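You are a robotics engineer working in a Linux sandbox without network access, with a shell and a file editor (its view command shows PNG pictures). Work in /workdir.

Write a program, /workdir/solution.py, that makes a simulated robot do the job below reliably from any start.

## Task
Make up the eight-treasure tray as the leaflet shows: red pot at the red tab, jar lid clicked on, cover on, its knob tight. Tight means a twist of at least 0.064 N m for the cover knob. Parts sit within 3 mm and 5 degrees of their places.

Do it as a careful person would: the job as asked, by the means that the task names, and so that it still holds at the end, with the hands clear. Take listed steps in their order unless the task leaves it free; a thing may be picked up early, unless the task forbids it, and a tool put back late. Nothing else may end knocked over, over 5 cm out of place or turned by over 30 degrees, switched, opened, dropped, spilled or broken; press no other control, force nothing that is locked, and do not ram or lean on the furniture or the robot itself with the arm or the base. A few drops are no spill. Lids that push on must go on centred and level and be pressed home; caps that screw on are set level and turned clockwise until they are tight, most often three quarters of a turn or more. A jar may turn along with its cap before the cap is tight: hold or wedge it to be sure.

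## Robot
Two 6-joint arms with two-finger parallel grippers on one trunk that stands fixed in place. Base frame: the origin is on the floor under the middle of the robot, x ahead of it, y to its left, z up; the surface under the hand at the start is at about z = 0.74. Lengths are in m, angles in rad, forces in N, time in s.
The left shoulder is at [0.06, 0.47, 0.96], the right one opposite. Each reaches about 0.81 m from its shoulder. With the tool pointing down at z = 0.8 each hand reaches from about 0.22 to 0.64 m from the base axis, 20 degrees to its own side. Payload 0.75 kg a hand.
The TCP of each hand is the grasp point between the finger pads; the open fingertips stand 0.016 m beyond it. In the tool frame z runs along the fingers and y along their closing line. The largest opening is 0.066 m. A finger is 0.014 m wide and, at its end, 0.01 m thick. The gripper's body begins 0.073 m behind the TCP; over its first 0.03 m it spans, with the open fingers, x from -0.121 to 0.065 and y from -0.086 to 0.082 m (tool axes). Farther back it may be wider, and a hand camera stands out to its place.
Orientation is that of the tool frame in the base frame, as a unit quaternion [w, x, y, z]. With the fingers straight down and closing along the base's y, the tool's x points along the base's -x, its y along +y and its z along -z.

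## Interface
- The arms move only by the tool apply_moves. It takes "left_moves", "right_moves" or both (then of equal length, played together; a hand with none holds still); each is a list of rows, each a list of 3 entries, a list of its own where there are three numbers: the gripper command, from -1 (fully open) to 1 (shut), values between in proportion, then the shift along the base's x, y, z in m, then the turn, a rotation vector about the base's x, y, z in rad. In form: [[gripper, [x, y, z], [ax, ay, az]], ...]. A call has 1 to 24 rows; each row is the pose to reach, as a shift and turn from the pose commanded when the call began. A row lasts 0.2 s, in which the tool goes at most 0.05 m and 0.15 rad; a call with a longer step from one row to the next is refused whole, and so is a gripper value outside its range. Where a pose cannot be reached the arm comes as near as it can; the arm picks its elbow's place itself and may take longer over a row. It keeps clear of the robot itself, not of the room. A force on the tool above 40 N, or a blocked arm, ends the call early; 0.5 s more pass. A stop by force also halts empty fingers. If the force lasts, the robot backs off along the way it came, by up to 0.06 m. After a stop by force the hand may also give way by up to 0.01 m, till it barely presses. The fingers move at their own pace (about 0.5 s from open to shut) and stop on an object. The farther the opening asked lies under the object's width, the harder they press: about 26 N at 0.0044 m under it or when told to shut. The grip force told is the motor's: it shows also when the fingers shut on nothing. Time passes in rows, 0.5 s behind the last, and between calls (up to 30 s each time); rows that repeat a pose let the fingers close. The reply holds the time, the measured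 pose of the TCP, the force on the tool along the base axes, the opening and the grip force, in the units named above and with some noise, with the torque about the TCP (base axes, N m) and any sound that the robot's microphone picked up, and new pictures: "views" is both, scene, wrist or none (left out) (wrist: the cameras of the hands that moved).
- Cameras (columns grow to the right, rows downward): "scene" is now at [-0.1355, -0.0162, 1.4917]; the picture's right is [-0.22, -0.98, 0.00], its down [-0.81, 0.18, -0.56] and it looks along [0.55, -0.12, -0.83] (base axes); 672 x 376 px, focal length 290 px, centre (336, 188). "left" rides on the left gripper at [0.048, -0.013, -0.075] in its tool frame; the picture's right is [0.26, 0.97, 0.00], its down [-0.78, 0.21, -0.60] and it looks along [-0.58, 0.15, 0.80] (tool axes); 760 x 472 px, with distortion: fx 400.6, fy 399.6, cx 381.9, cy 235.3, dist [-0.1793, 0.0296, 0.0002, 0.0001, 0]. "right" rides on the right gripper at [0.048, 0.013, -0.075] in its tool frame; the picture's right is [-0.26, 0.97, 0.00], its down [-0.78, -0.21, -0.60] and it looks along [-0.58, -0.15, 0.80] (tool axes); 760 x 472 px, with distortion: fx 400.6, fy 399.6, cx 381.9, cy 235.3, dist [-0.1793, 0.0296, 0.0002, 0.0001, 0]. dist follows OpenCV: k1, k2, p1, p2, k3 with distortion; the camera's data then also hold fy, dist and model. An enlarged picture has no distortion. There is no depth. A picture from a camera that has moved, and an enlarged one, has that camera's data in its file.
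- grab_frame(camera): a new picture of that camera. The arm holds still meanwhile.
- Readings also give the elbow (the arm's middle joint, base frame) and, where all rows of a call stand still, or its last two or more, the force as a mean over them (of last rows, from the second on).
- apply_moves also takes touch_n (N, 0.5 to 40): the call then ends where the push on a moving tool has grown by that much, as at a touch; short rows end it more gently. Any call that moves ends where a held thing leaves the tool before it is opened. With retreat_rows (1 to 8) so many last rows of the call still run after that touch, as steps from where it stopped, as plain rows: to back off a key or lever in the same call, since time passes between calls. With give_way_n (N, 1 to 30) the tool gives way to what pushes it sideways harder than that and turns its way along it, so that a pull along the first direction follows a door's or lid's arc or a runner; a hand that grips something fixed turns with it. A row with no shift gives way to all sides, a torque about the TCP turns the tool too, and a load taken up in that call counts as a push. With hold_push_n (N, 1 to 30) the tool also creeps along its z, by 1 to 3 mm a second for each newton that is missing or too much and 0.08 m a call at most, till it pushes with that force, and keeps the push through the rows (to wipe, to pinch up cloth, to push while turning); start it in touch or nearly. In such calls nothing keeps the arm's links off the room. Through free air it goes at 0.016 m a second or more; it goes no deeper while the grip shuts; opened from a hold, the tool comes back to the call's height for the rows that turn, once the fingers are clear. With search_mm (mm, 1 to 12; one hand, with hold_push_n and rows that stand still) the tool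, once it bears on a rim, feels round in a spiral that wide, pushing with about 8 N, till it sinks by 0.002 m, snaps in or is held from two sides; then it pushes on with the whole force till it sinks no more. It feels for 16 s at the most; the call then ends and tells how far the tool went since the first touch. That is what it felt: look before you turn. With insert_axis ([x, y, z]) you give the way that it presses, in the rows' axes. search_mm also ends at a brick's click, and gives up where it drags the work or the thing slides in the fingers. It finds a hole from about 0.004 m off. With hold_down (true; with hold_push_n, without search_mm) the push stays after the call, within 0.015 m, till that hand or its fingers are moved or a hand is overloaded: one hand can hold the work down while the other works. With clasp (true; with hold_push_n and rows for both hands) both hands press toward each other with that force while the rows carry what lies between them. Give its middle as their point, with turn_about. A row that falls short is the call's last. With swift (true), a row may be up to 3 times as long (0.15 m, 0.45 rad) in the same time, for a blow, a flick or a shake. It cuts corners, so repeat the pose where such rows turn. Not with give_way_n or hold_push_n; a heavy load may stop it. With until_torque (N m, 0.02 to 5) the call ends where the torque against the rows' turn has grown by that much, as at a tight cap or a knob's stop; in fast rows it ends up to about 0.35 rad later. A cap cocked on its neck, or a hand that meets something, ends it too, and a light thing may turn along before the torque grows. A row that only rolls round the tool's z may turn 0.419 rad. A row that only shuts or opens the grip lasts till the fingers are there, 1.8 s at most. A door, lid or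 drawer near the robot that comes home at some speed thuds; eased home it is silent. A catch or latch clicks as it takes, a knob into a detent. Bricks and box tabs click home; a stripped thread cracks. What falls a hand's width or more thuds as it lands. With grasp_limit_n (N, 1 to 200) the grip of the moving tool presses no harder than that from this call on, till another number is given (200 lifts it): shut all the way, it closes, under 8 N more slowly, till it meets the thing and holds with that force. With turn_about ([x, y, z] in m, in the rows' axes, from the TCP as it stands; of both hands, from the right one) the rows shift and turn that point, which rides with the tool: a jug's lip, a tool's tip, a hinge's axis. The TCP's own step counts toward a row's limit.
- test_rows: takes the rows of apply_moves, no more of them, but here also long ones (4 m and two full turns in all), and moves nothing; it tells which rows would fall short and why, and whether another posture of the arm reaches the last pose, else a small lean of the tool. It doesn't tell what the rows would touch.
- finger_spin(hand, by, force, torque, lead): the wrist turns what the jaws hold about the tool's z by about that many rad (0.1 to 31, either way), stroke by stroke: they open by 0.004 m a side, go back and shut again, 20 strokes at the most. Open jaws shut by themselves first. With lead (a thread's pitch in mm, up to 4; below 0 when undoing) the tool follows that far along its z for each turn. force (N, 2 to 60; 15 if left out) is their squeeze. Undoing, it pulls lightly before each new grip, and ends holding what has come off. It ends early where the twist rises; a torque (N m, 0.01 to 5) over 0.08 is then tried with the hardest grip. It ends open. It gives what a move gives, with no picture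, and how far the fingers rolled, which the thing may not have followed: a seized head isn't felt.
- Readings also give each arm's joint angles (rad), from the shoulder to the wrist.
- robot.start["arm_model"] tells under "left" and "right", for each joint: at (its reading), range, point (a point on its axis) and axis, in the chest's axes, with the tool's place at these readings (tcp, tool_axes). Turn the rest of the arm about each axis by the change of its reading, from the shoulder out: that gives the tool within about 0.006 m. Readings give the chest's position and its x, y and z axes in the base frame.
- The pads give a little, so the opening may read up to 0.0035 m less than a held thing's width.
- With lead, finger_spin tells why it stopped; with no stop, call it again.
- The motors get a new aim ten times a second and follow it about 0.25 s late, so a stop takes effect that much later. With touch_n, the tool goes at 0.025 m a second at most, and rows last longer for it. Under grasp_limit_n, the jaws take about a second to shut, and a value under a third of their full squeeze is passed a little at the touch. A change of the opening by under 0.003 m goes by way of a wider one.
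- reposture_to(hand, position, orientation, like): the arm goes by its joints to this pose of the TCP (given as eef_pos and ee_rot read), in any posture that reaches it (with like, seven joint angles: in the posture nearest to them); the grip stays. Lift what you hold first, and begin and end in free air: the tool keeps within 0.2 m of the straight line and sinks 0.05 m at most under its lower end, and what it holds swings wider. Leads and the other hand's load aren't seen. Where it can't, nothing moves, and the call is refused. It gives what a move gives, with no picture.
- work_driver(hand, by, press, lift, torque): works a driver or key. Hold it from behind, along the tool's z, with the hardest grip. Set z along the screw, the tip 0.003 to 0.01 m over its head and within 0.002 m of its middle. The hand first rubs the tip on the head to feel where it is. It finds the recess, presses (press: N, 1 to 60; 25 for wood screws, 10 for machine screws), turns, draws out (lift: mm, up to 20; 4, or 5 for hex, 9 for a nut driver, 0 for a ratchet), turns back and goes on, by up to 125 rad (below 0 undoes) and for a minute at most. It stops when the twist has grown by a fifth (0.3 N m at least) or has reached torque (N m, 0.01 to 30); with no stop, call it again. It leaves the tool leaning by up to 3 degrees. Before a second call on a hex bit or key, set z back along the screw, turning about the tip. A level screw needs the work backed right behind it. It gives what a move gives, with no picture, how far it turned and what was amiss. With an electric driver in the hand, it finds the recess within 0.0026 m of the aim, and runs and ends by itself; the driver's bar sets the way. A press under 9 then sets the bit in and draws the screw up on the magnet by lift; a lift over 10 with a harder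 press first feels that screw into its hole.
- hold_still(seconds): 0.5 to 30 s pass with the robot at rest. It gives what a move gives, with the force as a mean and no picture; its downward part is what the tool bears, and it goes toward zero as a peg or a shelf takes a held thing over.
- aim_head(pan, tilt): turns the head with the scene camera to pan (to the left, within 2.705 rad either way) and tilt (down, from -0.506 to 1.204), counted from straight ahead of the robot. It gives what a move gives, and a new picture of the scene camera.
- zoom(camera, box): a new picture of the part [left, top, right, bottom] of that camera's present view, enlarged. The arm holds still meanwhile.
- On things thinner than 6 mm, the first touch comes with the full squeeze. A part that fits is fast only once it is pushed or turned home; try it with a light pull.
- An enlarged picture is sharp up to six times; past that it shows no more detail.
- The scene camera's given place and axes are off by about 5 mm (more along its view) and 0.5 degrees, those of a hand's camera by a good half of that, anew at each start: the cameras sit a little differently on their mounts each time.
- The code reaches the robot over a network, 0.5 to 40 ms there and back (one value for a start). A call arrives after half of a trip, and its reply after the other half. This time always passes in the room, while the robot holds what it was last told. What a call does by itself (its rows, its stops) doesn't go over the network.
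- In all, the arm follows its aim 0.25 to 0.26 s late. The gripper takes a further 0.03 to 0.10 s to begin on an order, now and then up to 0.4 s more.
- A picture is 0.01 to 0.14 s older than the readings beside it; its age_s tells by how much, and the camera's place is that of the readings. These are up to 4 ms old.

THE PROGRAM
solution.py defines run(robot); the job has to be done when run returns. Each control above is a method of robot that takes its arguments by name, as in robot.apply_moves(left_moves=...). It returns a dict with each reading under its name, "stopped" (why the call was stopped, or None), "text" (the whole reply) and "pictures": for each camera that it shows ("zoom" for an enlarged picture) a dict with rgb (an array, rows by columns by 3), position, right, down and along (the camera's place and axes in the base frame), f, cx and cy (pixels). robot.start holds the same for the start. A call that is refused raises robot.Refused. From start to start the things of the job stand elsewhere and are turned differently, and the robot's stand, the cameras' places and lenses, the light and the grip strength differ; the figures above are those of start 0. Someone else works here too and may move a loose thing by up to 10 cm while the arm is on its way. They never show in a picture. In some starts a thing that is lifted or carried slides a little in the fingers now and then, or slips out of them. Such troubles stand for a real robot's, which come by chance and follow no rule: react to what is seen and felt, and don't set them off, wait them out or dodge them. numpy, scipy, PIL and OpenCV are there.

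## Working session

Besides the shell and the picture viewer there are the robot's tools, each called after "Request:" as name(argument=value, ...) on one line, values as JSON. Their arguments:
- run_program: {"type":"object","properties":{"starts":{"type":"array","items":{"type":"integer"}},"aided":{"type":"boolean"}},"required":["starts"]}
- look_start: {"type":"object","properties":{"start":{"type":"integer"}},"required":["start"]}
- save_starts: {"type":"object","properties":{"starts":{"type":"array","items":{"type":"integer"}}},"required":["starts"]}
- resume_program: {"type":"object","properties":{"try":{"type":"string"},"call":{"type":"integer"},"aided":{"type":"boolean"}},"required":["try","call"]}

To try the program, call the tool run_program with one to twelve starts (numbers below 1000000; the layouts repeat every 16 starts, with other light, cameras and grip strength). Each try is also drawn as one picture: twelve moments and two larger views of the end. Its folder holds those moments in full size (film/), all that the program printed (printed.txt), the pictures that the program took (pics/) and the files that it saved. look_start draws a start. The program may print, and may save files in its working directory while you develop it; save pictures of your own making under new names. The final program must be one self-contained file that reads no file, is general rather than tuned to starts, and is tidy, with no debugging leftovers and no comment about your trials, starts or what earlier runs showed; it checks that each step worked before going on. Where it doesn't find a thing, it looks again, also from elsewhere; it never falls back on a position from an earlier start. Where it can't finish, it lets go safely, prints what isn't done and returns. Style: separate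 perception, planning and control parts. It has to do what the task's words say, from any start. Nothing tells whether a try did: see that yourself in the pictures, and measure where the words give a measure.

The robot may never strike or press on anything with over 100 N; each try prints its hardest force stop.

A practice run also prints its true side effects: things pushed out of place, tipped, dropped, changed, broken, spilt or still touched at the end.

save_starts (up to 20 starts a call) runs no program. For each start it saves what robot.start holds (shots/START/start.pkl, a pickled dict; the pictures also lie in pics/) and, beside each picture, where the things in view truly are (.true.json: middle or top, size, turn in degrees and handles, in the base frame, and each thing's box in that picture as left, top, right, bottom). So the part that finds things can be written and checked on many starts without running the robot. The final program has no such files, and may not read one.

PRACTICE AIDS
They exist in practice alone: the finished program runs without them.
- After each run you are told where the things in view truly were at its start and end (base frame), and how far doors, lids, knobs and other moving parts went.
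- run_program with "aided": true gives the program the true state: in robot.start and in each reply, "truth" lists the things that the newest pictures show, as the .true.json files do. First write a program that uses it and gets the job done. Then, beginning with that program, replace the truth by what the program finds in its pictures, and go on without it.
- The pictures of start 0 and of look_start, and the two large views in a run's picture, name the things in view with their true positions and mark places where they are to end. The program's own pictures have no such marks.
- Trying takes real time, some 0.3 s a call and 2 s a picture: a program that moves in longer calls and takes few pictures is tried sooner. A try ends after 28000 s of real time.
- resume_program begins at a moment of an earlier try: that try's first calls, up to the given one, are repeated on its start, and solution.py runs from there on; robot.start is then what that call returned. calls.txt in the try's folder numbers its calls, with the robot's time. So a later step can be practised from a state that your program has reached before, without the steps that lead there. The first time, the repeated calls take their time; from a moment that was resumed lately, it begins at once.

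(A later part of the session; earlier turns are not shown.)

```bash
cd /workdir && cat src/22_things.py src/24_search.py
```

```text
# ======================================================================================================
# The things of the job
# ======================================================================================================

def level_doubt(shift, turn):
    return np.diag([shift, shift, 1e-5, 1e-5, 1e-5, turn]) ** 2


def free_doubt(shift, turn):
    return np.diag([shift] * 3 + [turn] * 3) ** 2


def doubt_along(shift):
    return np.outer(np.r_[shift, 0, 0, 0], np.r_[shift, 0, 0, 0])


RESTING, SOUGHT = level_doubt(0.001, 1 * DEG), level_doubt(0.008, 6 * DEG)
SEATED, UNSETTLED = level_doubt(0.0003, 0.3 * DEG), free_doubt(0.0025, 2 * DEG)
ASKEW = free_doubt(0.006, 6 * DEG)


def held_doubt(tool):
    """Between the fingers a thing slides and swivels more easily than it gives way along their closing line."""
    axes = block_diag(tool[:3, :3], tool[:3, :3])
    return axes @ np.diag([0.003, 0.001, 0.003, 0.5 * DEG, 1.5 * DEG, 0.7 * DEG]) ** 2 @ axes.T


class Handle:
    """Where a thing is gripped: above `place`, whose z is the lowest that the fingertips may come, with the fingers
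    closing across one of the `widths`, which are spread evenly round the thing, starting along its y. The open fingers
    leave `play` on either side."""

    def __init__(self, place, widths, play):
        self.place, self.widths, self.play = np.array(place, float), widths, play
        self.widest_gap = self.gap_for(max(widths))

    def gap_for(self, width):
        return min(WIDEST_GAP, width + 2 * self.play)


class Thing(Body):
    """`period` is the turn after which it looks the same (0: round), and `blot` the paint, width and height of the
    patch of colour by which it is first found. `depth` is how far it sinks into or over something at its place.

    For a fall: `sides` are the azimuths of the sides on which it can lie, and `deck` is the height at which other things
    lie on it. Each of its `pinches` is a width and a frame whose y runs across that width.
    """

    def __init__(self, name, shape, period, blot, handle, depth=0.0, sides=(), deck=0.02, pinches=()):
        super().__init__(None, shape, RESTING)
        self.name, self.period, self.blot, self.handle, self.depth, self.deck = name, period, blot, handle, depth, deck
        self.height, self.placed = shape.hull.corners[:, 2].max(), False
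        self.upright = pose_of(handle.place * [-1, -1, 0])
        self.lying = [self.resting(rot_y(np.pi / 2) @ rot_z(-side * DEG)) for side in sides]
        self.pinches = [(width, pose_of(handle.place + 0.006 * UP, rot_z(2 * np.pi * k / len(handle.widths))))
                        for k, width in enumerate(handle.widths)] + list(pinches)

    def resting(self, rotation):
        """Its pose when it rests, turned so, with its middle over the origin."""
        corners = self.shape.hull.corners @ rotation.T
        return pose_of(-np.r_[corners.mean(axis=0)[:2], corners[:, 2].min()], rotation)

    @property
    def askew(self):
        """Whether it lies anywhere but upright on the table or in its place."""
        return not self.placed and (tilt_of(self.pose) > 3 * DEG or self.pose[2, 3] > TABLE_Z + 0.003)

    def corners(self):
        return carry(self.pose, self.shape.hull.corners)


class Kit:
    """The things of the job, and their places in the tray as the leaflet shows them."""

    def __init__(self):
        self.tray = Thing("tray", tray_shape(), np.pi / 4, ("black", 0.22, 0.015), Handle((0, 0.1125, 0.014), [0.009] * 2, 0.008))
        base_to_top = [(POT_TOP, pose_of([x, y, POT_TOP / 2], rot_x(sign * np.pi / 2)))
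                       for x, y in ((0.022, 0), (-0.023, 0.024), (-0.023, -0.024)) for sign in (1, -1)]
        self.pots = [Thing(f"{paint} pot", pot_shape(paint), 2 * np.pi, (paint, 0.07, 0.022),
                           Handle((-0.0075, 0, 0.036), [0.012, 0.024] * 2, 0.008), TRAY_LIP - TRAY_FLOOR,
                           sides=(67.5, -67.5, 180), pinches=base_to_top) for paint in POT_ORDER]
        self.jar = Thing("seed jar", jar_shape(), 0, ("red", 0.034, 0.040), Handle((0, 0, 0.022), [0.056] * 24, 0.006),
                         TRAY_RIDGE - TRAY_FLOOR, sides=(0,))
        self.lid = Thing("jar lid", lid_shape(), 0, ("gold", 0.056, 0.008), Handle((0, 0, 0.0015), [0.057] * 24, 0.006),
                         JAR_TOP - LID_SEAT)
        self.cover = Thing("cover", cover_shape(), np.pi / 4, ("gold", 0.028, COVER_DISC),
                           Handle((0, 0, COVER_DISC + 0.0005), [0.004] * 24, 0.008), 0.018, deck=COVER_TOP)
        self.knob = Thing("cover knob", knob_shape(), 0, ("red", 0.03, 0.02), Handle((0, 0, 0.011), [0.029] * 24, 0.007),
                          COVER_STUD - COVER_DISC - KNOB_PERCH, sides=(0,))
        self.things = [self.tray, *self.pots, self.cover, self.jar, self.lid, self.knob]
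        self.sequence = [self.jar, self.lid, *self.pots, self.cover, self.knob]

    def found(self):
        return [thing for thing in self.things if thing.pose is not None]

    def contents(self, thing):
        return [content for content in self.sequence if content.placed and thing is self.tray]

    def mirroring(self):
        """What mirrors its neighbours in the tray too much to be told from them."""
        return [thing for thing in (self.jar, self.lid) if thing.placed]

    def put(self, thing, pose):
        """Takes note of a thing's new pose; what is in the tray goes along with it."""
        for content in self.contents(thing):
            content.pose = pose @ inverse(thing.pose) @ content.pose
        thing.pose = pose

    def place_of(self, thing):
        if thing in self.pots:
            compartment = turned(self.tray.pose, self.pots.index(thing) * np.pi / 4)
            return compartment @ pose_of([POT_RADIUS, 0, TRAY_FLOOR], rot_z(np.pi))
        base, height = {self.jar: (self.tray, TRAY_FLOOR), self.lid: (self.jar, LID_SEAT),
                        self.cover: (self.tray, COVER_SEAT), self.knob: (self.cover, COVER_DISC + KNOB_PERCH)}[thing]
        under = base.pose if base is self.tray or base.placed else self.place_of(base)
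        return pose_of(carry(under, height * UP), self.tray.pose[:3, :3])

    def sits(self, thing):
        """Whether a thing is in its place. Until it is pressed home the lid may lean a little."""
        offset = inverse(self.place_of(thing)) @ thing.pose
        lowest = -0.003 - THREAD_LENGTH * (thing is self.knob)
        return (length(offset[:2, 3]) < 0.003 and lowest < offset[2, 3] < 0.003 and tilt_of(offset) < (8 if thing is self.lid else 4) * DEG
                and (not thing.period or abs(wrapped(yaw_of(offset), thing.period)) < 4 * DEG))

    def seat(self, thing):
        """Takes note that a thing is in its place, and so level and at a known height; only the knob's may differ."""
        height = thing.pose[2, 3] if thing is self.knob else self.place_of(thing)[2, 3]
        thing.pose, thing.placed = pose_of([*thing.pose[:2, 3], height], rot_z(yaw_of(thing.pose))), True

    def knob_travel(self):
        return self.place_of(self.knob)[2, 3] - self.knob.pose[2, 3]

# ======================================================================================================
# Perception: finding things, and what else stands on the table
# ======================================================================================================

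WORK_AREA = np.array([[0.15, -0.7], [0.9, 0.7]])
LEAFLET_SLOPE = np.tan(60 * DEG)


def table_grid(cell):
    xs, ys = (np.arange(low, high, cell) for low, high in WORK_AREA.T)
    return np.stack(np.meshgrid(xs, ys, [TABLE_Z], indexing="ij"), axis=-1)[:, :, 0]


def blots(view, thing):
    """The places where a view has a patch of the thing's colour and size, each with its score."""
    paint, width, height = thing.blot
    cell = max(0.003, width / 25)
    grid = table_grid(cell)
    pixels = view.project(grid + height * UP)
    shown = view.holds(pixels)
    match = sampled(view.paint_map(paint), pixels) * shown
    if paint != "black":
        match *= ramp(sampled(view.hsv[..., 2], pixels), 0.0, 0.7)
    score = cv2.GaussianBlur(match, (0, 0), width / cell / 4) - cv2.GaussianBlur(match, (0, 0), width / cell / 1.5)
    peaks = (score == cv2.dilate(score, np.ones((9, 9)))) & (score > 0.06) & shown
    return zip(score[peaks], grid[peaks])


def upright_ways(thing):
    return [rot_z(yaw) for yaw in np.arange(0, thing.period or 0.1, min(15 * DEG, thing.period / 6) or 1)]


def fallen_ways(thing):
    """Rotations in which a thing may have come to rest after a fall: level, leaning on something, on a side or on its head."""
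    leans = [rot_of(lean * DEG * axis) for lean, count in ((12, 6), (28, 9), (50, 12)) for axis in ring(1, 0, count)]
    overturned = [rest[:3, :3] for rest in thing.lying] + [rot_y(np.pi)] * bool(thing.lying)
    return ([lean @ way for lean in [np.eye(3), *leans] for way in upright_ways(thing)]
            + [rot_z(yaw * DEG) @ way for way in overturned for yaw in range(0, 360, 15)])


def level_under(view, pixel, others):
    """The height of what a fallen thing lies on, if it shows at a pixel."""
    levels = [other.pose[2, 3] + other.deck for other in others]
    return max([TABLE_Z] + [level for other, level in zip(others, levels)
                            if cv2.pointPolygonTest(footprint(other), view.on_level(pixel, level + 0.012)[:2], True) > -0.005])


def fitted_near(view, thing, place, others, fallen):
    """Tries the thing's model, turned every way, near a place. Gives the best pose and the share of its edges found."""
    reach = (0.004 + 0.2 * thing.blot[1]) * view.focal[0] / length(place - view.eye)
    step = max(2.0, reach / 7)
    shifts = np.mgrid[-reach:reach + 0.1:step, -reach:reach + 0.1:step].reshape(2, -1).T
    blot, sight = thing.blot[2] * UP, unit(place - view.eye)
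    pixel = view.project(place + blot)
    doubt = free_doubt(0.008, 8 * DEG) + doubt_along(0.02 * sight) if fallen else SOUGHT + doubt_along(0.01 * sight)
    level, trials = level_under(view, pixel, others) if fallen else TABLE_Z, []
    for way in fallen_ways(thing) if fallen else upright_ways(thing):
        height = level - ((thing.shape.hull.corners - blot) @ way[2]).min()
        body = Body(pose_of(view.on_level(pixel, height) - way @ blot, way), thing.shape, doubt)
        sighting = Sighting(view, body, [] if fallen else others)
        if len(sighting.edges) >= 15:
            trials.append((sighting.contrast(shifts, 1.5 + step / 2).max() / len(sighting.edges), body))
    best = (None, 0.0)
    for contrast, body in sorted(trials, key=lambda trial: -trial[0])[:16 if fallen else 5 if thing.period > np.pi else 1]:
        if contrast > 0.05:
            fit = Fit([view], [body], others, fixed_cameras=True).slide([(view, [body])], reach)
            found, share = fit.refine((12, 7, 4, 3) if fallen else (7, 4, 3)).support(body)
            whole = np.mean(view.holds(view.project(carry(body.pose, thing.shape.hull.corners))))
            if found >= 15 and share * np.sqrt(whole) > best[1]:
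                best = (come_to_rest(view, body, level), share * np.sqrt(whole))
    return best


def come_to_rest(view, body, level):
    """The pose of a body that one view has fitted, moved along the line of sight so that it lies between the table and
    a level."""
    place, lowest = body.pose[:3, 3], carry(body.pose, body.shape.hull.corners)[:, 2].min()
    if level == TABLE_Z and tilt_of(body.pose) < 4 * DEG:
        return standing(view.on_level(view.project(place), TABLE_Z), yaw_of(body.pose))
    return pose_of(view.on_level(view.project(place), place[2] - lowest + np.clip(lowest, TABLE_Z, level + 0.02 * (level > TABLE_Z))),
                   body.pose[:3, :3])


def locate(thing, views, others, near=None, fallen=False):
    """Where the thing stands on the table according to the views, if given not far from a place; or None. If it may have
    fallen, it is also looked for on top of other things, leaning and on its side."""
    taken = [] if fallen else [footprint(other) for other in others]
    leads = [(score, place, view) for view in views for score, place in blots(view, thing)
             if (near is None or length((place - near)[:2]) < 0.15)
             and all(cv2.pointPolygonTest(outline, place[:2], False) < 0 for outline in taken)]
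    best, best_share = None, 0.5
    for _, place, view in sorted(leads, key=lambda lead: -lead[0])[:6 if fallen else 30]:
        pose, share = fitted_near(view, thing, place, others, fallen)
        if share > best_share:
            best, best_share = pose, share
        if best_share > 0.8:
            break
    return best, best_share


def footprint(thing):
    return cv2.convexHull(thing.corners()[:, :2].astype(np.float32))


def tab_turn(tray, views, others):
    """The turn that brings the tray's x to its red tab, or None if no tab shows."""
    scores = np.zeros(8)
    for view in views:
        red = view.paint_map("red").copy()
        for other in others:
            red *= 1 - view.silhouette(other.pose, other.shape.solids, 1)
        pixels = view.project([carry(turned(tray.pose, k * np.pi / 4), TRAY_TAB) for k in range(8)])
        scores = np.maximum(scores, (sampled(red, pixels) * view.holds(pixels)).mean(axis=1))
    return scores.argmax() * np.pi / 4 if scores.max() > 0.2 else None


def covered(view, things):
    return np.any([view.silhouette(thing.pose, [thing.shape.hull], 4) for thing in things], axis=0)


def closed(mask, size):
    return cv2.morphologyEx(mask.astype(np.uint8), cv2.MORPH_CLOSE, np.ones((size, size)))


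def foreign_heights(views, things, cell):
    """How tall anything that is not part of the job can be at each place of the table: as tall as the upright above
    that place stays on dark or coloured parts of the pictures."""
    grid, rises = table_grid(cell), np.arange(0, 0.151, 0.005)
    foreign, bare = np.zeros((2, len(rises), *grid.shape[:2]), bool)
    for view in views:
        marked = closed(((view.hsv[..., 1] > 0.25) | (view.hsv[..., 2] < 0.6)) & ~covered(view, things), 13)
        for k, rise in enumerate(rises):
            pixels = view.project(grid + rise * UP)
            shown = view.holds(pixels)
            hit = sampled(marked, pixels) > 0
            foreign[k] |= shown & hit
            bare[k] |= shown & ~hit
    standing_part = np.logical_and.accumulate(foreign | ~bare & (rises > 0)[:, None, None], axis=0)
    heights = np.max((standing_part & foreign) * rises[:, None, None], axis=0)
    heights[grid[..., 0] < min(thing.corners()[:, 0].min() for thing in things)] = 0
    heights = cv2.morphologyEx(heights.astype(np.float32), cv2.MORPH_OPEN, np.ones((2, 2)))
    board = leaflet_heights(views, things, grid)
    return np.where(board > 0, board, heights).astype(np.float32)


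def leaflet_heights(views, things, grid):
    """The heights of the leaflet: a wide, printed board that leans back behind the things."""
    printed = np.zeros(grid.shape[:2], np.uint8)
    for view in views:
        known, pixels = covered(view, things), view.project(grid)
        crisp = cv2.morphologyEx(view.image, cv2.MORPH_GRADIENT, np.ones((3, 3))).max(axis=2) > 0.07
        printed |= view.holds(pixels) & (sampled(closed(crisp & ~known, 55) * ~known, pixels) > 0)
    labels = cv2.connectedComponents(cv2.morphologyEx(printed, cv2.MORPH_OPEN, np.ones((21, 21))))[1]
    middle = np.mean([thing.pose[:3, 3] for thing in things], axis=0)
    behind = labels[(grid[..., 0] > middle[0]) & (np.abs(grid[..., 1] - middle[1]) < 0.15) & (labels > 0)]
    if not len(behind):
        return np.zeros(grid.shape[:2])
    board = labels == np.bincount(behind).argmax()
    foot = np.percentile(grid[board.argmax(axis=0), 0, 0][board.any(axis=0)], 20)
    across = (board & (grid[..., 0] < foot + 0.04)).any(axis=0)
    return across * (grid[..., 0] >= foot) * np.clip((grid[..., 0] - foot) * LEAFLET_SLOPE, 0.013, 0.26)
```

```bash
cd /workdir && cat src/26_calibration.py src/28_eyes.py
```

```text
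class Calibration:
    """How an arm's true tool pose differs from what its joints read; a Kalman filter learns it from the hand camera.

    The state holds lasting joint offsets, a twist of the whole arm about its shoulder, joint offsets that change with
    the posture, and a twist at the tool that holds only close to the last look.
    """

    SPREAD = np.r_[0.015, 0.025, 0.03, 0.04, 0.05, 0.05, [0.006] * 3, [0.006] * 3,
                   0.002, 0.004, 0.005, 0.008, 0.008, 0.008, [0.0008] * 3, [0.003] * 3]
    FADING = np.repeat([0.0, 0.0, 1.0, 4.0], 6)  # for each rad that the joints move

    def __init__(self, chain):
        self.chain, self.last_joints = chain, np.zeros(6)
        self.state, self.covariance = np.zeros(24), np.diag(self.SPREAD ** 2)

    def parts(self):
        lasting, whole, changing, local = self.state.reshape(4, 6)
        return twisted(np.eye(4), whole, self.chain.shoulder), lasting + changing, twisted(np.eye(4), local, np.zeros(3))

    def true_pose(self, joints):
        whole, offsets, local = self.parts()
        return whole @ self.chain.pose(joints + offsets) @ local

    def joints_for(self, poses):
        whole, offsets, local = self.parts()
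        return self.chain.solve(inverse(whole) @ poses @ inverse(local)) - offsets

    def effects(self, joints):
        """How the tool twists with each entry of the state."""
        pose, jacobian, whole = self.true_pose(joints), self.chain.jacobian(joints + self.parts()[1]), np.eye(6)
        whole[:3, 3:] = np.cross(np.eye(3), pose[:3, 3] - self.chain.shoulder).T
        return np.hstack([jacobian, whole, jacobian, block_diag(pose[:3, :3], pose[:3, :3])])

    def doubt_at(self, joints):
        """Moves the filter on to a posture, and gives the covariance of the tool's pose there."""
        kept = np.exp(-self.FADING * (0.02 + length(joints - self.last_joints)))
        self.covariance = self.covariance * np.outer(kept, kept) + np.diag((1 - kept ** 2) * self.SPREAD ** 2)
        self.last_joints, effects = joints, self.effects(joints)
        return effects @ self.covariance @ effects.T

    def learn(self, seen_pose, seen_doubt):
        """Takes in the tool's pose as a fit has found it, starting from the last doubt given."""
        effects = self.effects(self.last_joints)
        doubt = effects @ self.covariance @ effects.T
        gain = self.covariance @ effects.T @ np.linalg.inv(doubt)
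        for _ in range(2):
            self.state += gain @ twist_between(self.true_pose(self.last_joints), seen_pose)
        self.covariance -= gain @ (doubt - seen_doubt) @ gain.T


# ======================================================================================================
# Perception: looking with the head and with the hands
# ======================================================================================================

def camera_pose(picture):
    axes = np.array([picture["right"], picture["down"], picture["along"]]).T
    return pose_of(picture["position"], Rotation.from_matrix(axes).as_matrix())


class Eyes:
    """Keeps the poses of the kit's things, and the arms' calibration, in line with what the cameras show."""

    FOREIGN_CELL = 0.004

    def __init__(self, link, kit):
        self.link, self.kit = link, kit
        self.head = self.head_picture = self.hand_view = None
        self.whites = collections.defaultdict(list)
        self.foreign = np.zeros(table_grid(self.FOREIGN_CELL).shape[:2], np.float32)

    def aim_head(self, pan, tilt):
        self.head_picture = self.link.call("aim_head", pan=pan, tilt=tilt)["pictures"]["scene"]
        pose = camera_pose(self.head_picture)
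        self.head = Body(pose, doubt=free_doubt(0.006, 0.01) + doubt_along(0.012 * pose[:3, 2]))

    def close_up(self, middle, reach_x, reach_y):
        """An enlarged view from the head of a part of the table."""
        whole = View(self.head_picture, self.head)
        pixels = np.clip(whole.project(box((-reach_x, reach_x), (-reach_y, reach_y), (0.02,)) + [*middle[:2], TABLE_Z]), 0, whole.size)
        corners = [*np.floor(pixels.min(axis=0)), *np.ceil(pixels.max(axis=0))]
        picture = self.link.call("zoom", camera="scene", box=[int(corner) for corner in corners])["pictures"]["zoom"]
        return View(picture, self.head)

    def survey(self):
        """With the arms out of the way, looks over the whole table and finds whatever is not where it was."""
        kit = self.kit
        views = [self.close_up((x, y), 0.18, 0.33) for x in (0.36, 0.64) for y in (0.29, -0.29)]
        unconfirmed = self.unconfirmed(views)
        self.find([thing for thing in kit.things if thing.pose is None or thing in unconfirmed], views)
        if kit.found():
            self.fit_from_head(views)
            self.foreign = foreign_heights(views, kit.found(), self.FOREIGN_CELL)

    def glance(self, middle, load=None):
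        """Checks from the head on what stands round a place. Gives the things that it finds elsewhere than they were."""
        view, moved = self.close_up(middle, 0.2, 0.28), []
        for thing in self.unconfirmed([view]):
            pose = None if thing is load else self.locate(thing, [view], near=thing.pose[:3, 3])[0]
            if pose is not None and length((pose - thing.pose)[:3, 3]) > 0.008:
                self.kit.put(thing, pose)
                moved.append(thing)
        return moved

    def find(self, things, views):
        """Looks for things anew: first as they stand on the table, then as they may lie after a fall."""
        kit, shares = self.kit, {}
        for thing in things:
            if not kit.contents(thing):
                thing.pose = None
        for thing in things:
            pose, shares[thing] = self.locate(thing, views)
            if pose is not None:
                kit.put(thing, pose)
        for thing in things:
            if thing is not kit.tray and shares[thing] < 0.8:
                pose, share = self.locate(thing, views, fallen=True)
                if share > shares[thing] + 0.1:
                    thing.pose = pose

    def locate(self, thing, views, **options):
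        if self.kit.contents(thing):
            return self.trace_tray()
        others = [other for other in self.kit.found() if other is not thing]
        pose, share = locate(thing, views, others, **options)
        if thing is self.kit.tray and pose is not None:
            turn = tab_turn(Body(pose), views, others)
            pose = None if turn is None else turned(pose, turn)
        return pose, share

    def trace_tray(self):
        """Looks for the tray, with all that is in it, round the place where it was."""
        tray, best = self.kit.tray, (None, 0.5)
        view, group = self.close_up(tray.pose[:3, 3], 0.25, 0.25), self.doubt([tray, *self.kit.contents(tray)], ())
        tray.doubt = level_doubt(0.1, 10 * DEG)
        for turn in np.array([0, 8, -8, 16, -16]) * DEG:
            fit = Fit([view], group, ignored=self.kit.mirroring(), fixed_cameras=True)
            fit.start_from(np.outer([body is tray for body in fit.free], [0, 0, 0, 0, 0, turn]))
            fit.slide([(view, group)], 0.12 * view.focal[0] / length(tray.pose[:3, 3] - view.eye), step=3.0).refine((12, 7, 4, 3))
            best = max(best, (tray.pose, fit.support(*group)[1]), key=lambda trial: trial[1])
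            fit.undo()
        return best

    def unconfirmed(self, views):
        """The things outside the tray, or the tray itself, that should show in views from the head and do not."""
        if not self.kit.found():
            return []
        fit = self.fit_from_head(views)
        things = [group[0] for group in self.groups(fit.sought) if fit.expected(*group) >= 25 and fit.support(*group)[1] < 0.5]
        head = self.head.pose
        fit.undo()
        self.head.pose = head
        return things

    def fit_from_head(self, views):
        things = self.doubt(self.kit.found(), [thing for thing in self.kit.found() if not thing.placed])
        fit = Fit(views, things, ignored=self.kit.mirroring())
        return fit.slide([(view, group) for view in views for group in self.groups(things)], 8).refine((5, 3))

    def doubt(self, things, doubtful):
        for thing in things:
            thing.carrier, thing.pivot = self.kit.tray if thing.placed else None, None
            if thing in doubtful:
                thing.doubt = UNSETTLED if thing.placed else self.askew_doubt(thing) if thing.askew else SOUGHT
            else:
                thing.doubt = SEATED if thing.placed else RESTING
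        return things

    def askew_doubt(self, thing):
        """The head cannot tell well how far away a fallen thing lies."""
        return ASKEW + doubt_along(0.012 * unit(thing.pose[:3, 3] - self.head.pose[:3, 3]))

    @staticmethod
    def groups(things):
        """The things, with those together that move together."""
        return [[thing for thing in things if leader in (thing, thing.carrier)] for leader in things if leader.carrier not in things]

    def view_from(self, arm, camera=None):
        """A view from a hand's camera. Its exposure follows the scene late, so a glaring picture is taken again; the
        colour of its light is that of all its pictures."""
        for _ in range(4):
            picture = self.link.call("grab_frame", camera=arm.side)["pictures"][arm.side]
            if np.mean(picture["rgb"].min(axis=2) >= 250) < 0.06:
                break
        self.whites[arm].append(white_of(picture["rgb"]))
        return View(picture, camera, np.median(self.whites[arm], axis=0))

    def find_mount(self, arm):
        """Finds from the open fingertips how the camera sits on a hand. Tells whether they showed well enough."""
        view = self.view_from(arm, Body(arm.mount, doubt=free_doubt(0.003, 0.004)))
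        fingers = Body(np.eye(4), finger_shape(round(arm.gap, 4)))
        fit = Fit([view], [fingers]).slide([(view, [fingers])], 40).refine((15, 9, 5, 3))
        if fit.support(fingers)[1] > 0.88:
            arm.mount = view.camera.pose
        return arm.mount is view.camera.pose

    def look(self, arm, *doubtful, with_head=False):
        """Takes a picture with a hand's camera and, if wanted, one of the doubtful thing with the head; that thing may
        have moved a little. Gives the things that should show and do not."""
        view = self.hand_view = self.view_from(arm)
        tool, things, fingers = arm.tool, self.doubt(self.kit.found(), doubtful), finger_shape(round(arm.gap, 3)).solids
        view.camera = Body(tool @ arm.mount, None, arm.calibration.doubt_at(arm.joints), tool[:3, 3])
        view.blind, views = view.silhouette(tool, fingers, 7), [view]
        if with_head:
            views.append(self.close_up((doubtful[0].carrier or doubtful[0]).pose[:3, 3] + [0.03, 0, 0], 0.17, 0.17))
            views[1].blind = views[1].silhouette(tool, fingers + HAND_SOLIDS, 5)
        if arm.load:
            arm.load.pose, arm.load.carrier = tool @ arm.hold, view.camera
            arm.load.doubt, arm.load.pivot = held_doubt(tool), carry(tool, PAD)
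        amiss = self.fit_from_hand(views, things, doubtful)
        arm.calibration.learn(view.camera.pose @ inverse(arm.mount), view.camera.covariance)
        if arm.load and arm.load not in amiss:
            arm.hold = inverse(arm.tool) @ arm.load.pose
        return amiss

    def fit_from_hand(self, views, things, doubtful):
        """Fits the things to the hand's view as they are expected and, if that leaves anything unexplained, after a wider
        search; then to all views together. Gives the things that stay unexplained."""
        spread = np.sqrt(np.diag(views[0].camera.doubt))
        reach = min(110, 3 * views[0].focal[0] * (spread[:3].max() / 0.2 + spread[3:].max()))
        ignored, trials = [thing for thing in self.kit.mirroring() if thing not in doubtful], []
        for wide in (False, True):
            fit = Fit(views, things, ignored=ignored)
            if wide:
                self.search_widely(fit, reach, doubtful)
            fit.refine((9, 5, 3))
            shares = {group[0]: fit.support(*group)[1] for group in self.groups(things) + [[thing] for thing in doubtful if thing.placed]
                      if fit.expected(*group) >= 25}
            trials.append((fit.support(*things)[0], fit.twists, shares))
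            fit.undo()
            if reach < 40 and min(shares.values(), default=1) > 0.7:
                break
        _, twists, shares = max(trials, key=lambda trial: trial[0])
        amiss = [thing for thing, share in shares.items() if share < 0.35]
        self.fit = Fit(views, things, ignored=ignored + amiss).start_from(twists).refine((4, 3))
        return amiss

    def search_widely(self, fit, reach, doubtful):
        view, groups = fit.views[0], self.groups(fit.sought)
        while reach > 20:
            fit.slide([(view, [thing for thing in fit.sought if thing.carrier is not view.camera])], reach)
            reach /= 2.2
        fit.slide([(view, group) for group in groups], 12)
        fit.slide([(view, group) for group in groups if group[0] in doubtful or group[0].carrier is view.camera],
                  60 if any(thing.askew for thing in doubtful) else 30)
```

```bash
cd /workdir && cat src/30_planner.py
```

```text
# ======================================================================================================
# Planning: grips, routes and paths
# ======================================================================================================

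class Site:
    """The heights, over the table, of what stands on it: the given things and anything foreign."""

    CELL = 0.002

    def __init__(self, things, foreign, margin=0.003):
        heights = np.zeros(table_grid(self.CELL).shape[:2], np.float32)
        solids = [carry(thing.pose, solid.corners) for thing in things for solid in thing.shape.solids + thing.shape.glass]
        for corners in sorted(solids, key=lambda corners: corners[:, 2].max()):
            self.draw(heights, corners, corners[:, 2].max() - TABLE_Z)
        foreign = cv2.resize(foreign, heights.shape[::-1], interpolation=cv2.INTER_NEAREST)
        self.taken = (heights > 0) | (foreign > 0.012)
        self.tight, self.roomy, self.foreign = self.grown(heights, margin), self.grown(heights, 0.012), self.grown(foreign, 0.01)

    @classmethod
    def draw(cls, image, corners, value):
        cells = np.round((corners[:, :2] - WORK_AREA[0]) / cls.CELL)[:, ::-1].astype(np.int32)
        cv2.fillConvexPoly(image, cv2.convexHull(cells), float(value))

    def grown(self, heights, margin):
        size = 2 * round(margin / self.CELL) + 1
        return cv2.dilate(np.where(heights > 0, heights + margin, -0.002), cv2.getStructuringElement(cv2.MORPH_ELLIPSE, (size, size)))

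    def cells(self, x, y):
        return tuple(np.clip(((values - low) / self.CELL + 0.5).astype(int), 0, size - 1)
                     for values, low, size in zip((x, y), WORK_AREA[0], self.taken.shape))

    def depths(self, poses, points):
        """For each pose, how deep the points reach into the things (with a tight and a roomy margin) and into
        anything foreign; below 0 they are clear."""
        depths = []
        for part in np.array_split(poses, 1 + len(poses) // 2000):
            x, y, z = np.moveaxis(part[:, :3] @ np.c_[points, np.ones(len(points))].T, 1, 0)
            cells = self.cells(x, y)
            depths.append([(heights[cells] + TABLE_Z - z).max(axis=1) for heights in (self.tight, self.roomy, self.foreign)])
        return np.hstack(depths)


class Leg:
    """One pick and place: the arm, the tool's pose in the thing's frame and the width that it grips. The thing goes to
    `spot` on the table or, without one, to its place in the tray, turned by `turn`."""

    def __init__(self, thing, arm, grip, width, spot=None, turn=0.0):
        self.thing, self.arm, self.grip, self.width, self.spot, self.turn = thing, arm, grip, width, spot, turn
        self.gap = thing.handle.gap_for(width)

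    def hover(self, tool, more=0.0):
        """A pose, drawn back from a tool pose at the thing, in which the fingertips are well over the thing."""
        return backed(tool, self.thing.corners()[:, 2].max() - carry(tool, PAD)[2] + 0.013 + more)


class Planner:
    """Chooses arms, grips and paths. A grip has an azimuth, and a lean about the line along which the fingers close;
    leaning outward lengthens the reach."""

    AZIMUTHS, LEANS = np.arange(24) * 15 * DEG, np.arange(-20, 51, 5) * DEG
    SPOT_COST = 2.5

    def __init__(self, kit, arms, eyes):
        self.kit, self.arms, self.eyes = kit, arms, eyes
        self.bench = np.zeros(table_grid(Site.CELL).shape[:2], np.uint8)

    def mark_bench(self):
        """Things may be put down on the part of the table where they stand now."""
        Site.draw(self.bench, np.vstack([thing.corners() for thing in self.kit.found()]), 1)
        self.bench = cv2.dilate(self.bench, np.ones((17, 41)))

    def give_up(self, spot):
        Site.draw(self.bench, ring(0.04, 0, 12) + spot[:3, 3], 0)

    def site_without(self, thing, **options):
        return Site([other for other in self.kit.found() if other is not thing], self.eyes.foreign, **options)

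    def grips(self, handle):
        """The tool's poses in the thing's frame, by azimuth and lean, and the width at each azimuth (nan: no grip)."""
        def grip(azimuth, lean):
            rotation = rot_z(azimuth) @ rot_y(-lean) @ DOWN
            return pose_of(handle.place + (0.004 * np.cos(lean) + 0.005 * abs(np.sin(lean))) * UP - rotation @ PAD, rotation)

        widths = np.full(len(self.AZIMUTHS), np.nan)
        widths[::len(widths) // len(handle.widths)] = handle.widths
        return np.array([[grip(azimuth, lean) for lean in self.LEANS] for azimuth in self.AZIMUTHS]), widths

    @staticmethod
    def strain(arm, tools, spare=0.0):
        """How awkward tool poses, and those a little above them, are for an arm; infinite where it can't take them with
        some leeway to spare."""
        cost = 0.6 * (np.arccos(np.clip(-tools[..., 2, 2], -1, 1)) / (45 * DEG)) ** 2
        for height in (0.0, 0.04):
            joints = arm.calibration.joints_for(raised(tools, height))
            cost = cost + (0.5 * ramp(joints[..., 1], 1.03, 1.19) ** 2 + 0.5 * ramp(joints[..., 2], 0.9, 0.53) ** 2
                           + 0.5 * ramp(joints[..., 4], 0.7, 0.35) ** 2 + 0.25 * joints[..., 3] ** 2 + 0.02 * joints[..., 5] ** 2)
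            cost = np.where(arm.chain.leeway(joints) < spare, np.inf, cost)
        return cost

    def costs(self, arm, tools, gap, site, allowed=True, spare=0.0):
        """The strain of tool poses, with more for coming near anything."""
        costs = np.where(allowed, self.strain(arm, tools, spare), np.inf)
        possible = np.isfinite(costs)
        if possible.any():
            tight, roomy, foreign = site.depths(tools[possible], hand_points(round(gap, 3)))
            costs[possible] += np.where(tight > 0, np.inf, ramp(roomy, 0, 0.012) + 50 * np.maximum(foreign, 0))
        return costs

    def route(self, thing, place, kept_free=None):
        """The first leg of the easiest way of a thing to a place: straight there, or to a spot where it can be gripped
        anew, by either hand. With `kept_free`, the corners of an area, it goes to a spot outside that area."""
        site, (grips, widths), gap = self.site_without(thing), self.grips(thing.handle), thing.handle.widest_gap
        turns = np.arange(0, 2 * np.pi - 0.01, thing.period or self.AZIMUTHS[1])
        goals, allowed = np.array([turned(place, turn) for turn in turns]), np.isfinite(widths)[:, None]
        fetch = np.array([self.costs(arm, thing.pose @ grips, gap, site, allowed) for arm in self.arms])
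        deliver = np.array([self.costs(arm, goals[:, None, None] @ grips, gap, site, allowed) for arm in self.arms])
        options = []
        if kept_free is None:
            swing = np.abs(wrapped(turns + yaw_of(place) - yaw_of(thing.pose)))
            totals = fetch[:, None] + deliver + 0.05 * swing[:, None, None]
            options = [(cost, Leg(thing, self.arms[k], grips[a, n], widths[a], turn=turns[t]), goals[t])
                       for cost, (k, t, a, n) in cheapest(totals, 40)]
            options = [next((option for option in options if self.can_carry(*option[1:])), (np.inf, None, None))]
        if not options or options[0][0] > self.SPOT_COST + 0.5:
            options += self.detours(thing, site, fetch, deliver.min(axis=1), kept_free)
        for _, leg, goal in sorted(options, key=lambda option: option[0]):
            if leg and self.can_carry(leg, goal):
                return leg
        raise Trouble(f"no way found to bring the {thing.name} to its place")

    def detours(self, thing, site, fetch, deliver, kept_free):
        """Ways by a spot on the table, as (cost, first leg, spot)."""
        handle, (grips, widths) = thing.handle, self.grips(thing.handle)
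        places, room = self.spots(thing, thing.upright, site, kept_free)
        if not len(places):
            return []
        tools = np.array([standing(place, 0) @ thing.upright for place in places])[:, None, None] @ grips
        stay = np.array([self.costs(arm, tools, handle.widest_gap + 0.004, site, spare=0.025) for arm in self.arms])
        options = []
        for y, yaw in enumerate(self.AZIMUTHS):
            there = np.roll(stay, -y, axis=2)
            onward = (there + deliver[:, None]).min(axis=(0, 2, 3)) + room[:, y] + self.SPOT_COST
            for cost, (k, s, a, n) in cheapest(there + fetch[:, None] + onward[:, None, None], 4):
                spot = standing(places[s], yaw) @ thing.upright
                options.append((cost, Leg(thing, self.arms[k], grips[a, n], widths[a], spot), spot))
        return options

    def righting(self, thing):
        """The leg that sets a fallen thing upright on a free spot or, failing that, lays it down so that this can be done."""
        site, leans = self.site_without(thing), [pose_of(rotation=rot_y(lean * DEG)) for lean in range(0, 360, 10)]
        widths = np.repeat([width for width, _ in thing.pinches], len(leans))
        grips = np.array([frame @ lean @ pose_of(-PAD) for _, frame in thing.pinches for lean in leans])
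        fetch = self.pinch_costs(thing, thing.pose[None], grips, widths, self.site_without(thing, margin=0.001))
        finish, options = None, []
        for rest in [thing.upright, *thing.lying]:
            spots, room = self.resting_poses(thing, rest, site)
            stay = self.pinch_costs(thing, spots, grips, widths, site) + room[:, None]
            if finish is None:
                finish, onward = stay.min(axis=1, keepdims=True, initial=np.inf), 0
            else:
                onward = self.SPOT_COST + (stay + finish).min(axis=(0, 2))[:, None]
            options += [(cost, Leg(thing, self.arms[k], grips[g], widths[g], spots[s]))
                        for cost, (k, s, g) in cheapest(fetch + stay + onward, 1)]
            if options and options[0][0] < 2 * self.SPOT_COST:
                break
        if not options:
            raise Trouble(f"no way found to pick up the {thing.name}")
        return min(options, key=lambda option: option[0])[1]

    def pinch_costs(self, thing, poses, grips, widths, site):
        """By arm, pose and grip: the cost of gripping a thing in poses that differ only in their place and azimuth."""
        costs = np.full((len(self.arms), len(poses), len(grips)), np.inf)
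        for width in set(widths) if len(poses) else ():
            gap, slopes = thing.handle.gap_for(width), poses[0, 2, :3] @ grips[:, :3, :3]
            chosen = [g for g in np.flatnonzero((widths == width) & (slopes[:, 2] < -0.3) & (np.abs(slopes[:, 1]) < 0.65))
                      if self.gets_round(thing, poses[0], grips[g], gap)]
            for k, arm in enumerate(self.arms):
                costs[k][:, chosen] = self.costs(arm, poses[:, None] @ grips[chosen], gap, site) + 3 * slopes[chosen, 1] ** 2
        return costs

    @staticmethod
    def gets_round(thing, pose, grip, gap):
        """Whether the open hand can come down to a grip without touching the thing."""
        starts, ends = (carry(tool, hand_points(round(gap, 3))) for tool in (grip, inverse(pose) @ backed(pose @ grip, 0.08)))
        return not any(solid.cuts(starts, ends, 0.002).any() for solid in thing.shape.solids + thing.shape.glass)

    def refuge(self, arm):
        """The leg that ends with an arm's load on a free spot near by."""
        thing, grip, site = arm.load, inverse(arm.hold), self.site_without(arm.load)
        for rest in [thing.upright, *thing.lying]:
            spots, room = self.resting_poses(thing, rest, site)
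            costs = self.costs(arm, spots @ grip, thing.handle.gap_for(arm.gap), site) + room
            for _, index in cheapest(costs + 2 * np.linalg.norm(spots[:, :2, 3] - arm.tool[:2, 3], axis=1), 1):
                return Leg(thing, arm, grip, arm.gap, spots[index])
        raise Trouble(f"no free spot for the {thing.name}")

    def resting_poses(self, thing, rest, site):
        """Some free poses of a thing that rests on the table in a given way, and the cost of the room that it has in each."""
        places, room = self.spots(thing, rest, site)
        free = np.argwhere(np.isfinite(room))
        free = free[np.random.default_rng(0).permutation(len(free))[:1500]]
        return np.array([standing(places[s], self.AZIMUTHS[y]) @ rest for s, y in free]).reshape(-1, 4, 4), room[tuple(free.T)]

    def spots(self, thing, rest, site, kept_free=None):
        """New, free places for a thing that rests in a given way, and the cost of the room that it has there in each azimuth."""
        free = ((self.bench > 0) & ~site.taken).astype(np.uint8)
        if kept_free is not None:
            Site.draw(free, kept_free, 0)
        distance = cv2.distanceTransform(free, cv2.DIST_L2, 5) * Site.CELL
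        base = spread_over(carry(rest, thing.shape.hull.corners))[:, :2]
        wanted = np.zeros_like(free, bool)
        wanted[::14, ::14] = True
        wanted[::2, ::2] |= (distance == cv2.dilate(distance, np.ones((5, 5))))[::2, ::2]
        wanted &= np.linalg.norm((table_grid(Site.CELL) - carry(thing.pose, thing.handle.place))[..., :2], axis=-1) > 0.008
        places = table_grid(Site.CELL)[wanted & (distance > 0.5 * np.linalg.norm(base, axis=1).max())][:, :2]
        turned_base = np.array([base @ rot_z(yaw)[:2, :2].T for yaw in self.AZIMUTHS])
        room = distance[site.cells(*np.moveaxis(places[:, None, None] + turned_base, -1, 0))].min(axis=2)
        usable = room.max(axis=1, initial=0) > 0.006
        return places[usable], np.where(room > 0.006, 1.5 * ramp(room, 0.02, 0.006), np.inf)[usable]

    def can_carry(self, leg, goal):
        ends = leg.arm.calibration.joints_for(raised(np.array([leg.thing.pose, goal]) @ leg.grip, 0.05))
        return self.level_path(leg.arm, *ends)[1] < 15 * DEG

    @staticmethod
    def level_path(arm, start, end):
        """Joint angles from one posture to another that keep a load as level as the wrist allows, and the most that the
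        load tips on the way."""
        plain = np.linspace(start, end, 25)
        poses = np.array([arm.chain.pose(joints) for joints in plain])
        up = unit(np.linspace(poses[0, 2, :3], poses[-1, 2, :3], len(poses)))
        tips = np.cross(np.einsum("nij,nj->ni", poses[:, :3, :3], up), UP)
        for share in (1.0, 0.7, 0.4):
            path = arm.chain.solve(np.array([twisted(pose, np.r_[0, 0, 0, share * tip], pose[:3, 3] - Chain.HAND * pose[:3, 2])
                                             for pose, tip in zip(poses, tips)]))
            path[:, :3] = plain[:, :3]
            if path[:, 4].min() > 0.3 and np.abs(np.diff(path, axis=0)).max() < 0.4 and np.abs(path).max() < 3.05:
                return path, (1 - share) * np.linalg.norm(tips, axis=1).max()
        return plain, np.linalg.norm(tips, axis=1).max()

    def path(self, arm, goal):
        """Runs of joint angles by which the tool goes up as far as needed, over everything on the way, and down to a pose."""
        site, start, points = self.site_without(arm.load), arm.tool, self.bulk(arm)
        level = max(min(start[2, 3], goal[2, 3]), *(self.over_everything(pose, points) for pose in (start, goal)))
        for _ in range(12):
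            rise, fall = (arm.chain.within_reach(arm.calibration.joints_for(np.array(
                [raised(pose, share * max(0, level - pose[2, 3])) for share in np.linspace(0, 1, 6)]))) for pose in (start, goal))
            across = self.level_path(arm, rise[-1], fall[-1])[0] if arm.load else np.linspace(rise[-1], fall[-1], 25)
            depth = site.depths(np.array([arm.calibration.true_pose(joints) for joints in across]), points)[1:].max()
            if depth < 0 or level > TABLE_Z + 0.25:
                break
            level += depth + 0.006
        return [run for run in (rise, across, fall[::-1]) if np.abs(run[0] - run[-1]).max() > 0.005]

    @staticmethod
    def over_everything(tool, points):
        """The tool's height at which the points clear any loose thing, wherever it may have been put."""
        return TABLE_Z + COVER_STUD + 0.008 - (points @ tool[2, :3]).min()

    @staticmethod
    def bulk(arm):
        """Points spread over the hand and its load, in the tool frame."""
        points = hand_points(round(max(arm.gap, arm.wanted_gap), 2))
        if arm.load is None:
            return points
        corners = arm.load.shape.hull.corners
        return np.vstack([points, carry(arm.hold, np.vstack([spread_over(corners), corners]))])

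    def viewpoint(self, arm, tool):
        """A free pose, drawn back from a tool pose, from which the hand's camera sees what is to be gripped there."""
        view = tool @ pose_of([0.015, 0, -0.065])
        points = self.bulk(arm)
        return raised(view, max(0.0, self.site_without(None).depths(view[None], points)[1, 0], self.over_everything(view, points) - view[2, 3]))

    def tray_shift(self, shifted_so_far):
        """A shift of the tray that brings all its free places within easy reach and keeps it close to where it stood, and the
        things in its way."""
        kit, filled, tools, options = self.kit, [self.kit.tray], [], []
        loose = [thing for thing in kit.found() if thing is not kit.tray and not thing.placed]
        for thing in kit.sequence:
            (grips, widths), place = self.grips(thing.handle), kit.place_of(thing)
            poses = place @ grips[np.isfinite(widths)].reshape(-1, 4, 4)
            tight, roomy, _ = Site(filled, 0 * self.eyes.foreign).depths(poses, hand_points(round(thing.handle.widest_gap, 3)))
            filled.append(Body(place, thing.shape))
            if not thing.placed:
                tools.append((poses[tight < 0], ramp(roomy[tight < 0], 0, 0.012)))
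        for shift in box(*[0.006 * np.arange(-10, 11)] * 2, (0,)):
            away = length(shifted_so_far + shift)
            if not shift.any() or away < 0.061 and not self.hemmed_in(shift):
                worst = max(min((self.strain(arm, shifted(poses, shift)) + near).min() for arm in self.arms) for poses, near in tools)
                outline = cv2.convexHull(self.swept(shift)[:, :2].astype(np.float32))
                in_way = [thing for thing in loose if shift.any() and cv2.intersectConvexConvex(outline, footprint(thing))[0] > 0]
                options.append((min(worst, 20) + 0.5 * shift.any() + 15 * length(shift) + 0.8 * len(in_way) + 3 * (away > 0.044), shift, in_way))
        return min(options, key=lambda option: option[0])[1:]

    def hemmed_in(self, shift):
        """Whether the tray would end on something that is not part of the job."""
        places = carry(shifted(self.kit.tray.pose, shift), ring(0.12, 0))[:, :2]
        cells = np.clip((places - WORK_AREA[0]) / Eyes.FOREIGN_CELL, 0, np.array(self.eyes.foreign.shape) - 1).astype(int)
        return self.eyes.foreign[tuple(cells.T)].max() > 0.012

    def swept(self, shift):
        """Corners of the area that the tray and its tab take up while they are shifted."""
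        corners = carry(self.kit.tray.pose, np.vstack([octagon(0.1215, 0), box((0.137,), (-0.02, 0.02), (0,))]))
        return np.vstack([corners, corners + shift])

    def drag(self, shift):
        """The leg that shifts the tray, gripped by one of the walls across the way."""
        tray, site, options = self.kit.tray, self.site_without(self.kit.tray), []
        grips, widths = self.grips(tray.handle)
        for wall in np.arange(8) * np.pi / 4:
            poses = pose_of(rotation=rot_z(wall)) @ grips[np.isfinite(widths)]
            slant = length(np.cross(turned(tray.pose, wall)[:3, 1], unit(shift)))
            for arm in self.arms:
                costs = sum(self.costs(arm, shifted(tray.pose, way) @ poses, tray.handle.widest_gap, site) for way in (0 * shift, shift))
                options += [(cost + 2 * slant, Leg(tray, arm, poses[index], widths[0], shifted(tray.pose, shift)))
                            for cost, index in cheapest(costs, 1)]
        if not options:
            raise Trouble("no wall of the tray is within reach")
        return min(options, key=lambda option: option[0])[1]

    def press(self, thing):
        """The leg that brings the nearly shut fingertips onto the middle of a thing's top."""
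        grips = self.grips(Handle((0, 0, thing.height), [0.0] * 24, 0.006))[0]
        costs = np.array([self.costs(arm, thing.pose @ grips, 0.012, self.site_without(thing)) for arm in self.arms])
        for _, (k, a, n) in cheapest(costs, 1):
            return Leg(thing, self.arms[k], grips[a, n], 0.0)
        raise Trouble(f"the {thing.name} is out of reach")

    def strokes(self, knob):
        """The leg by which the knob on its stud is gripped for a stroke, and how far the hand can turn it from there."""
        (grips, widths), site, options = self.grips(knob.handle), self.site_without(knob), []
        for arm in self.arms:
            costs = self.costs(arm, knob.pose @ grips, knob.handle.widest_gap, site)
            for count in range(2, 11):
                worst = np.max([np.roll(costs, k, axis=0) for k in range(count + 1)], axis=0)
                options += [(cost + 2.5 / count, Leg(knob, arm, grips[index], widths[0]), self.AZIMUTHS[count])
                            for cost, index in cheapest(worst, 1)]
        if not options:
            raise Trouble(f"the {knob.name} is out of reach")
        return min(options, key=lambda option: option[0])[1:]


def cheapest(costs, count):
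    """The lowest finite entries of an array, as (cost, index)."""
    flat = costs.ravel()
    finite = np.flatnonzero(np.isfinite(flat))
    return [(flat[k], np.unravel_index(k, costs.shape)) for k in finite[np.argsort(flat[finite])[:count]]]
```

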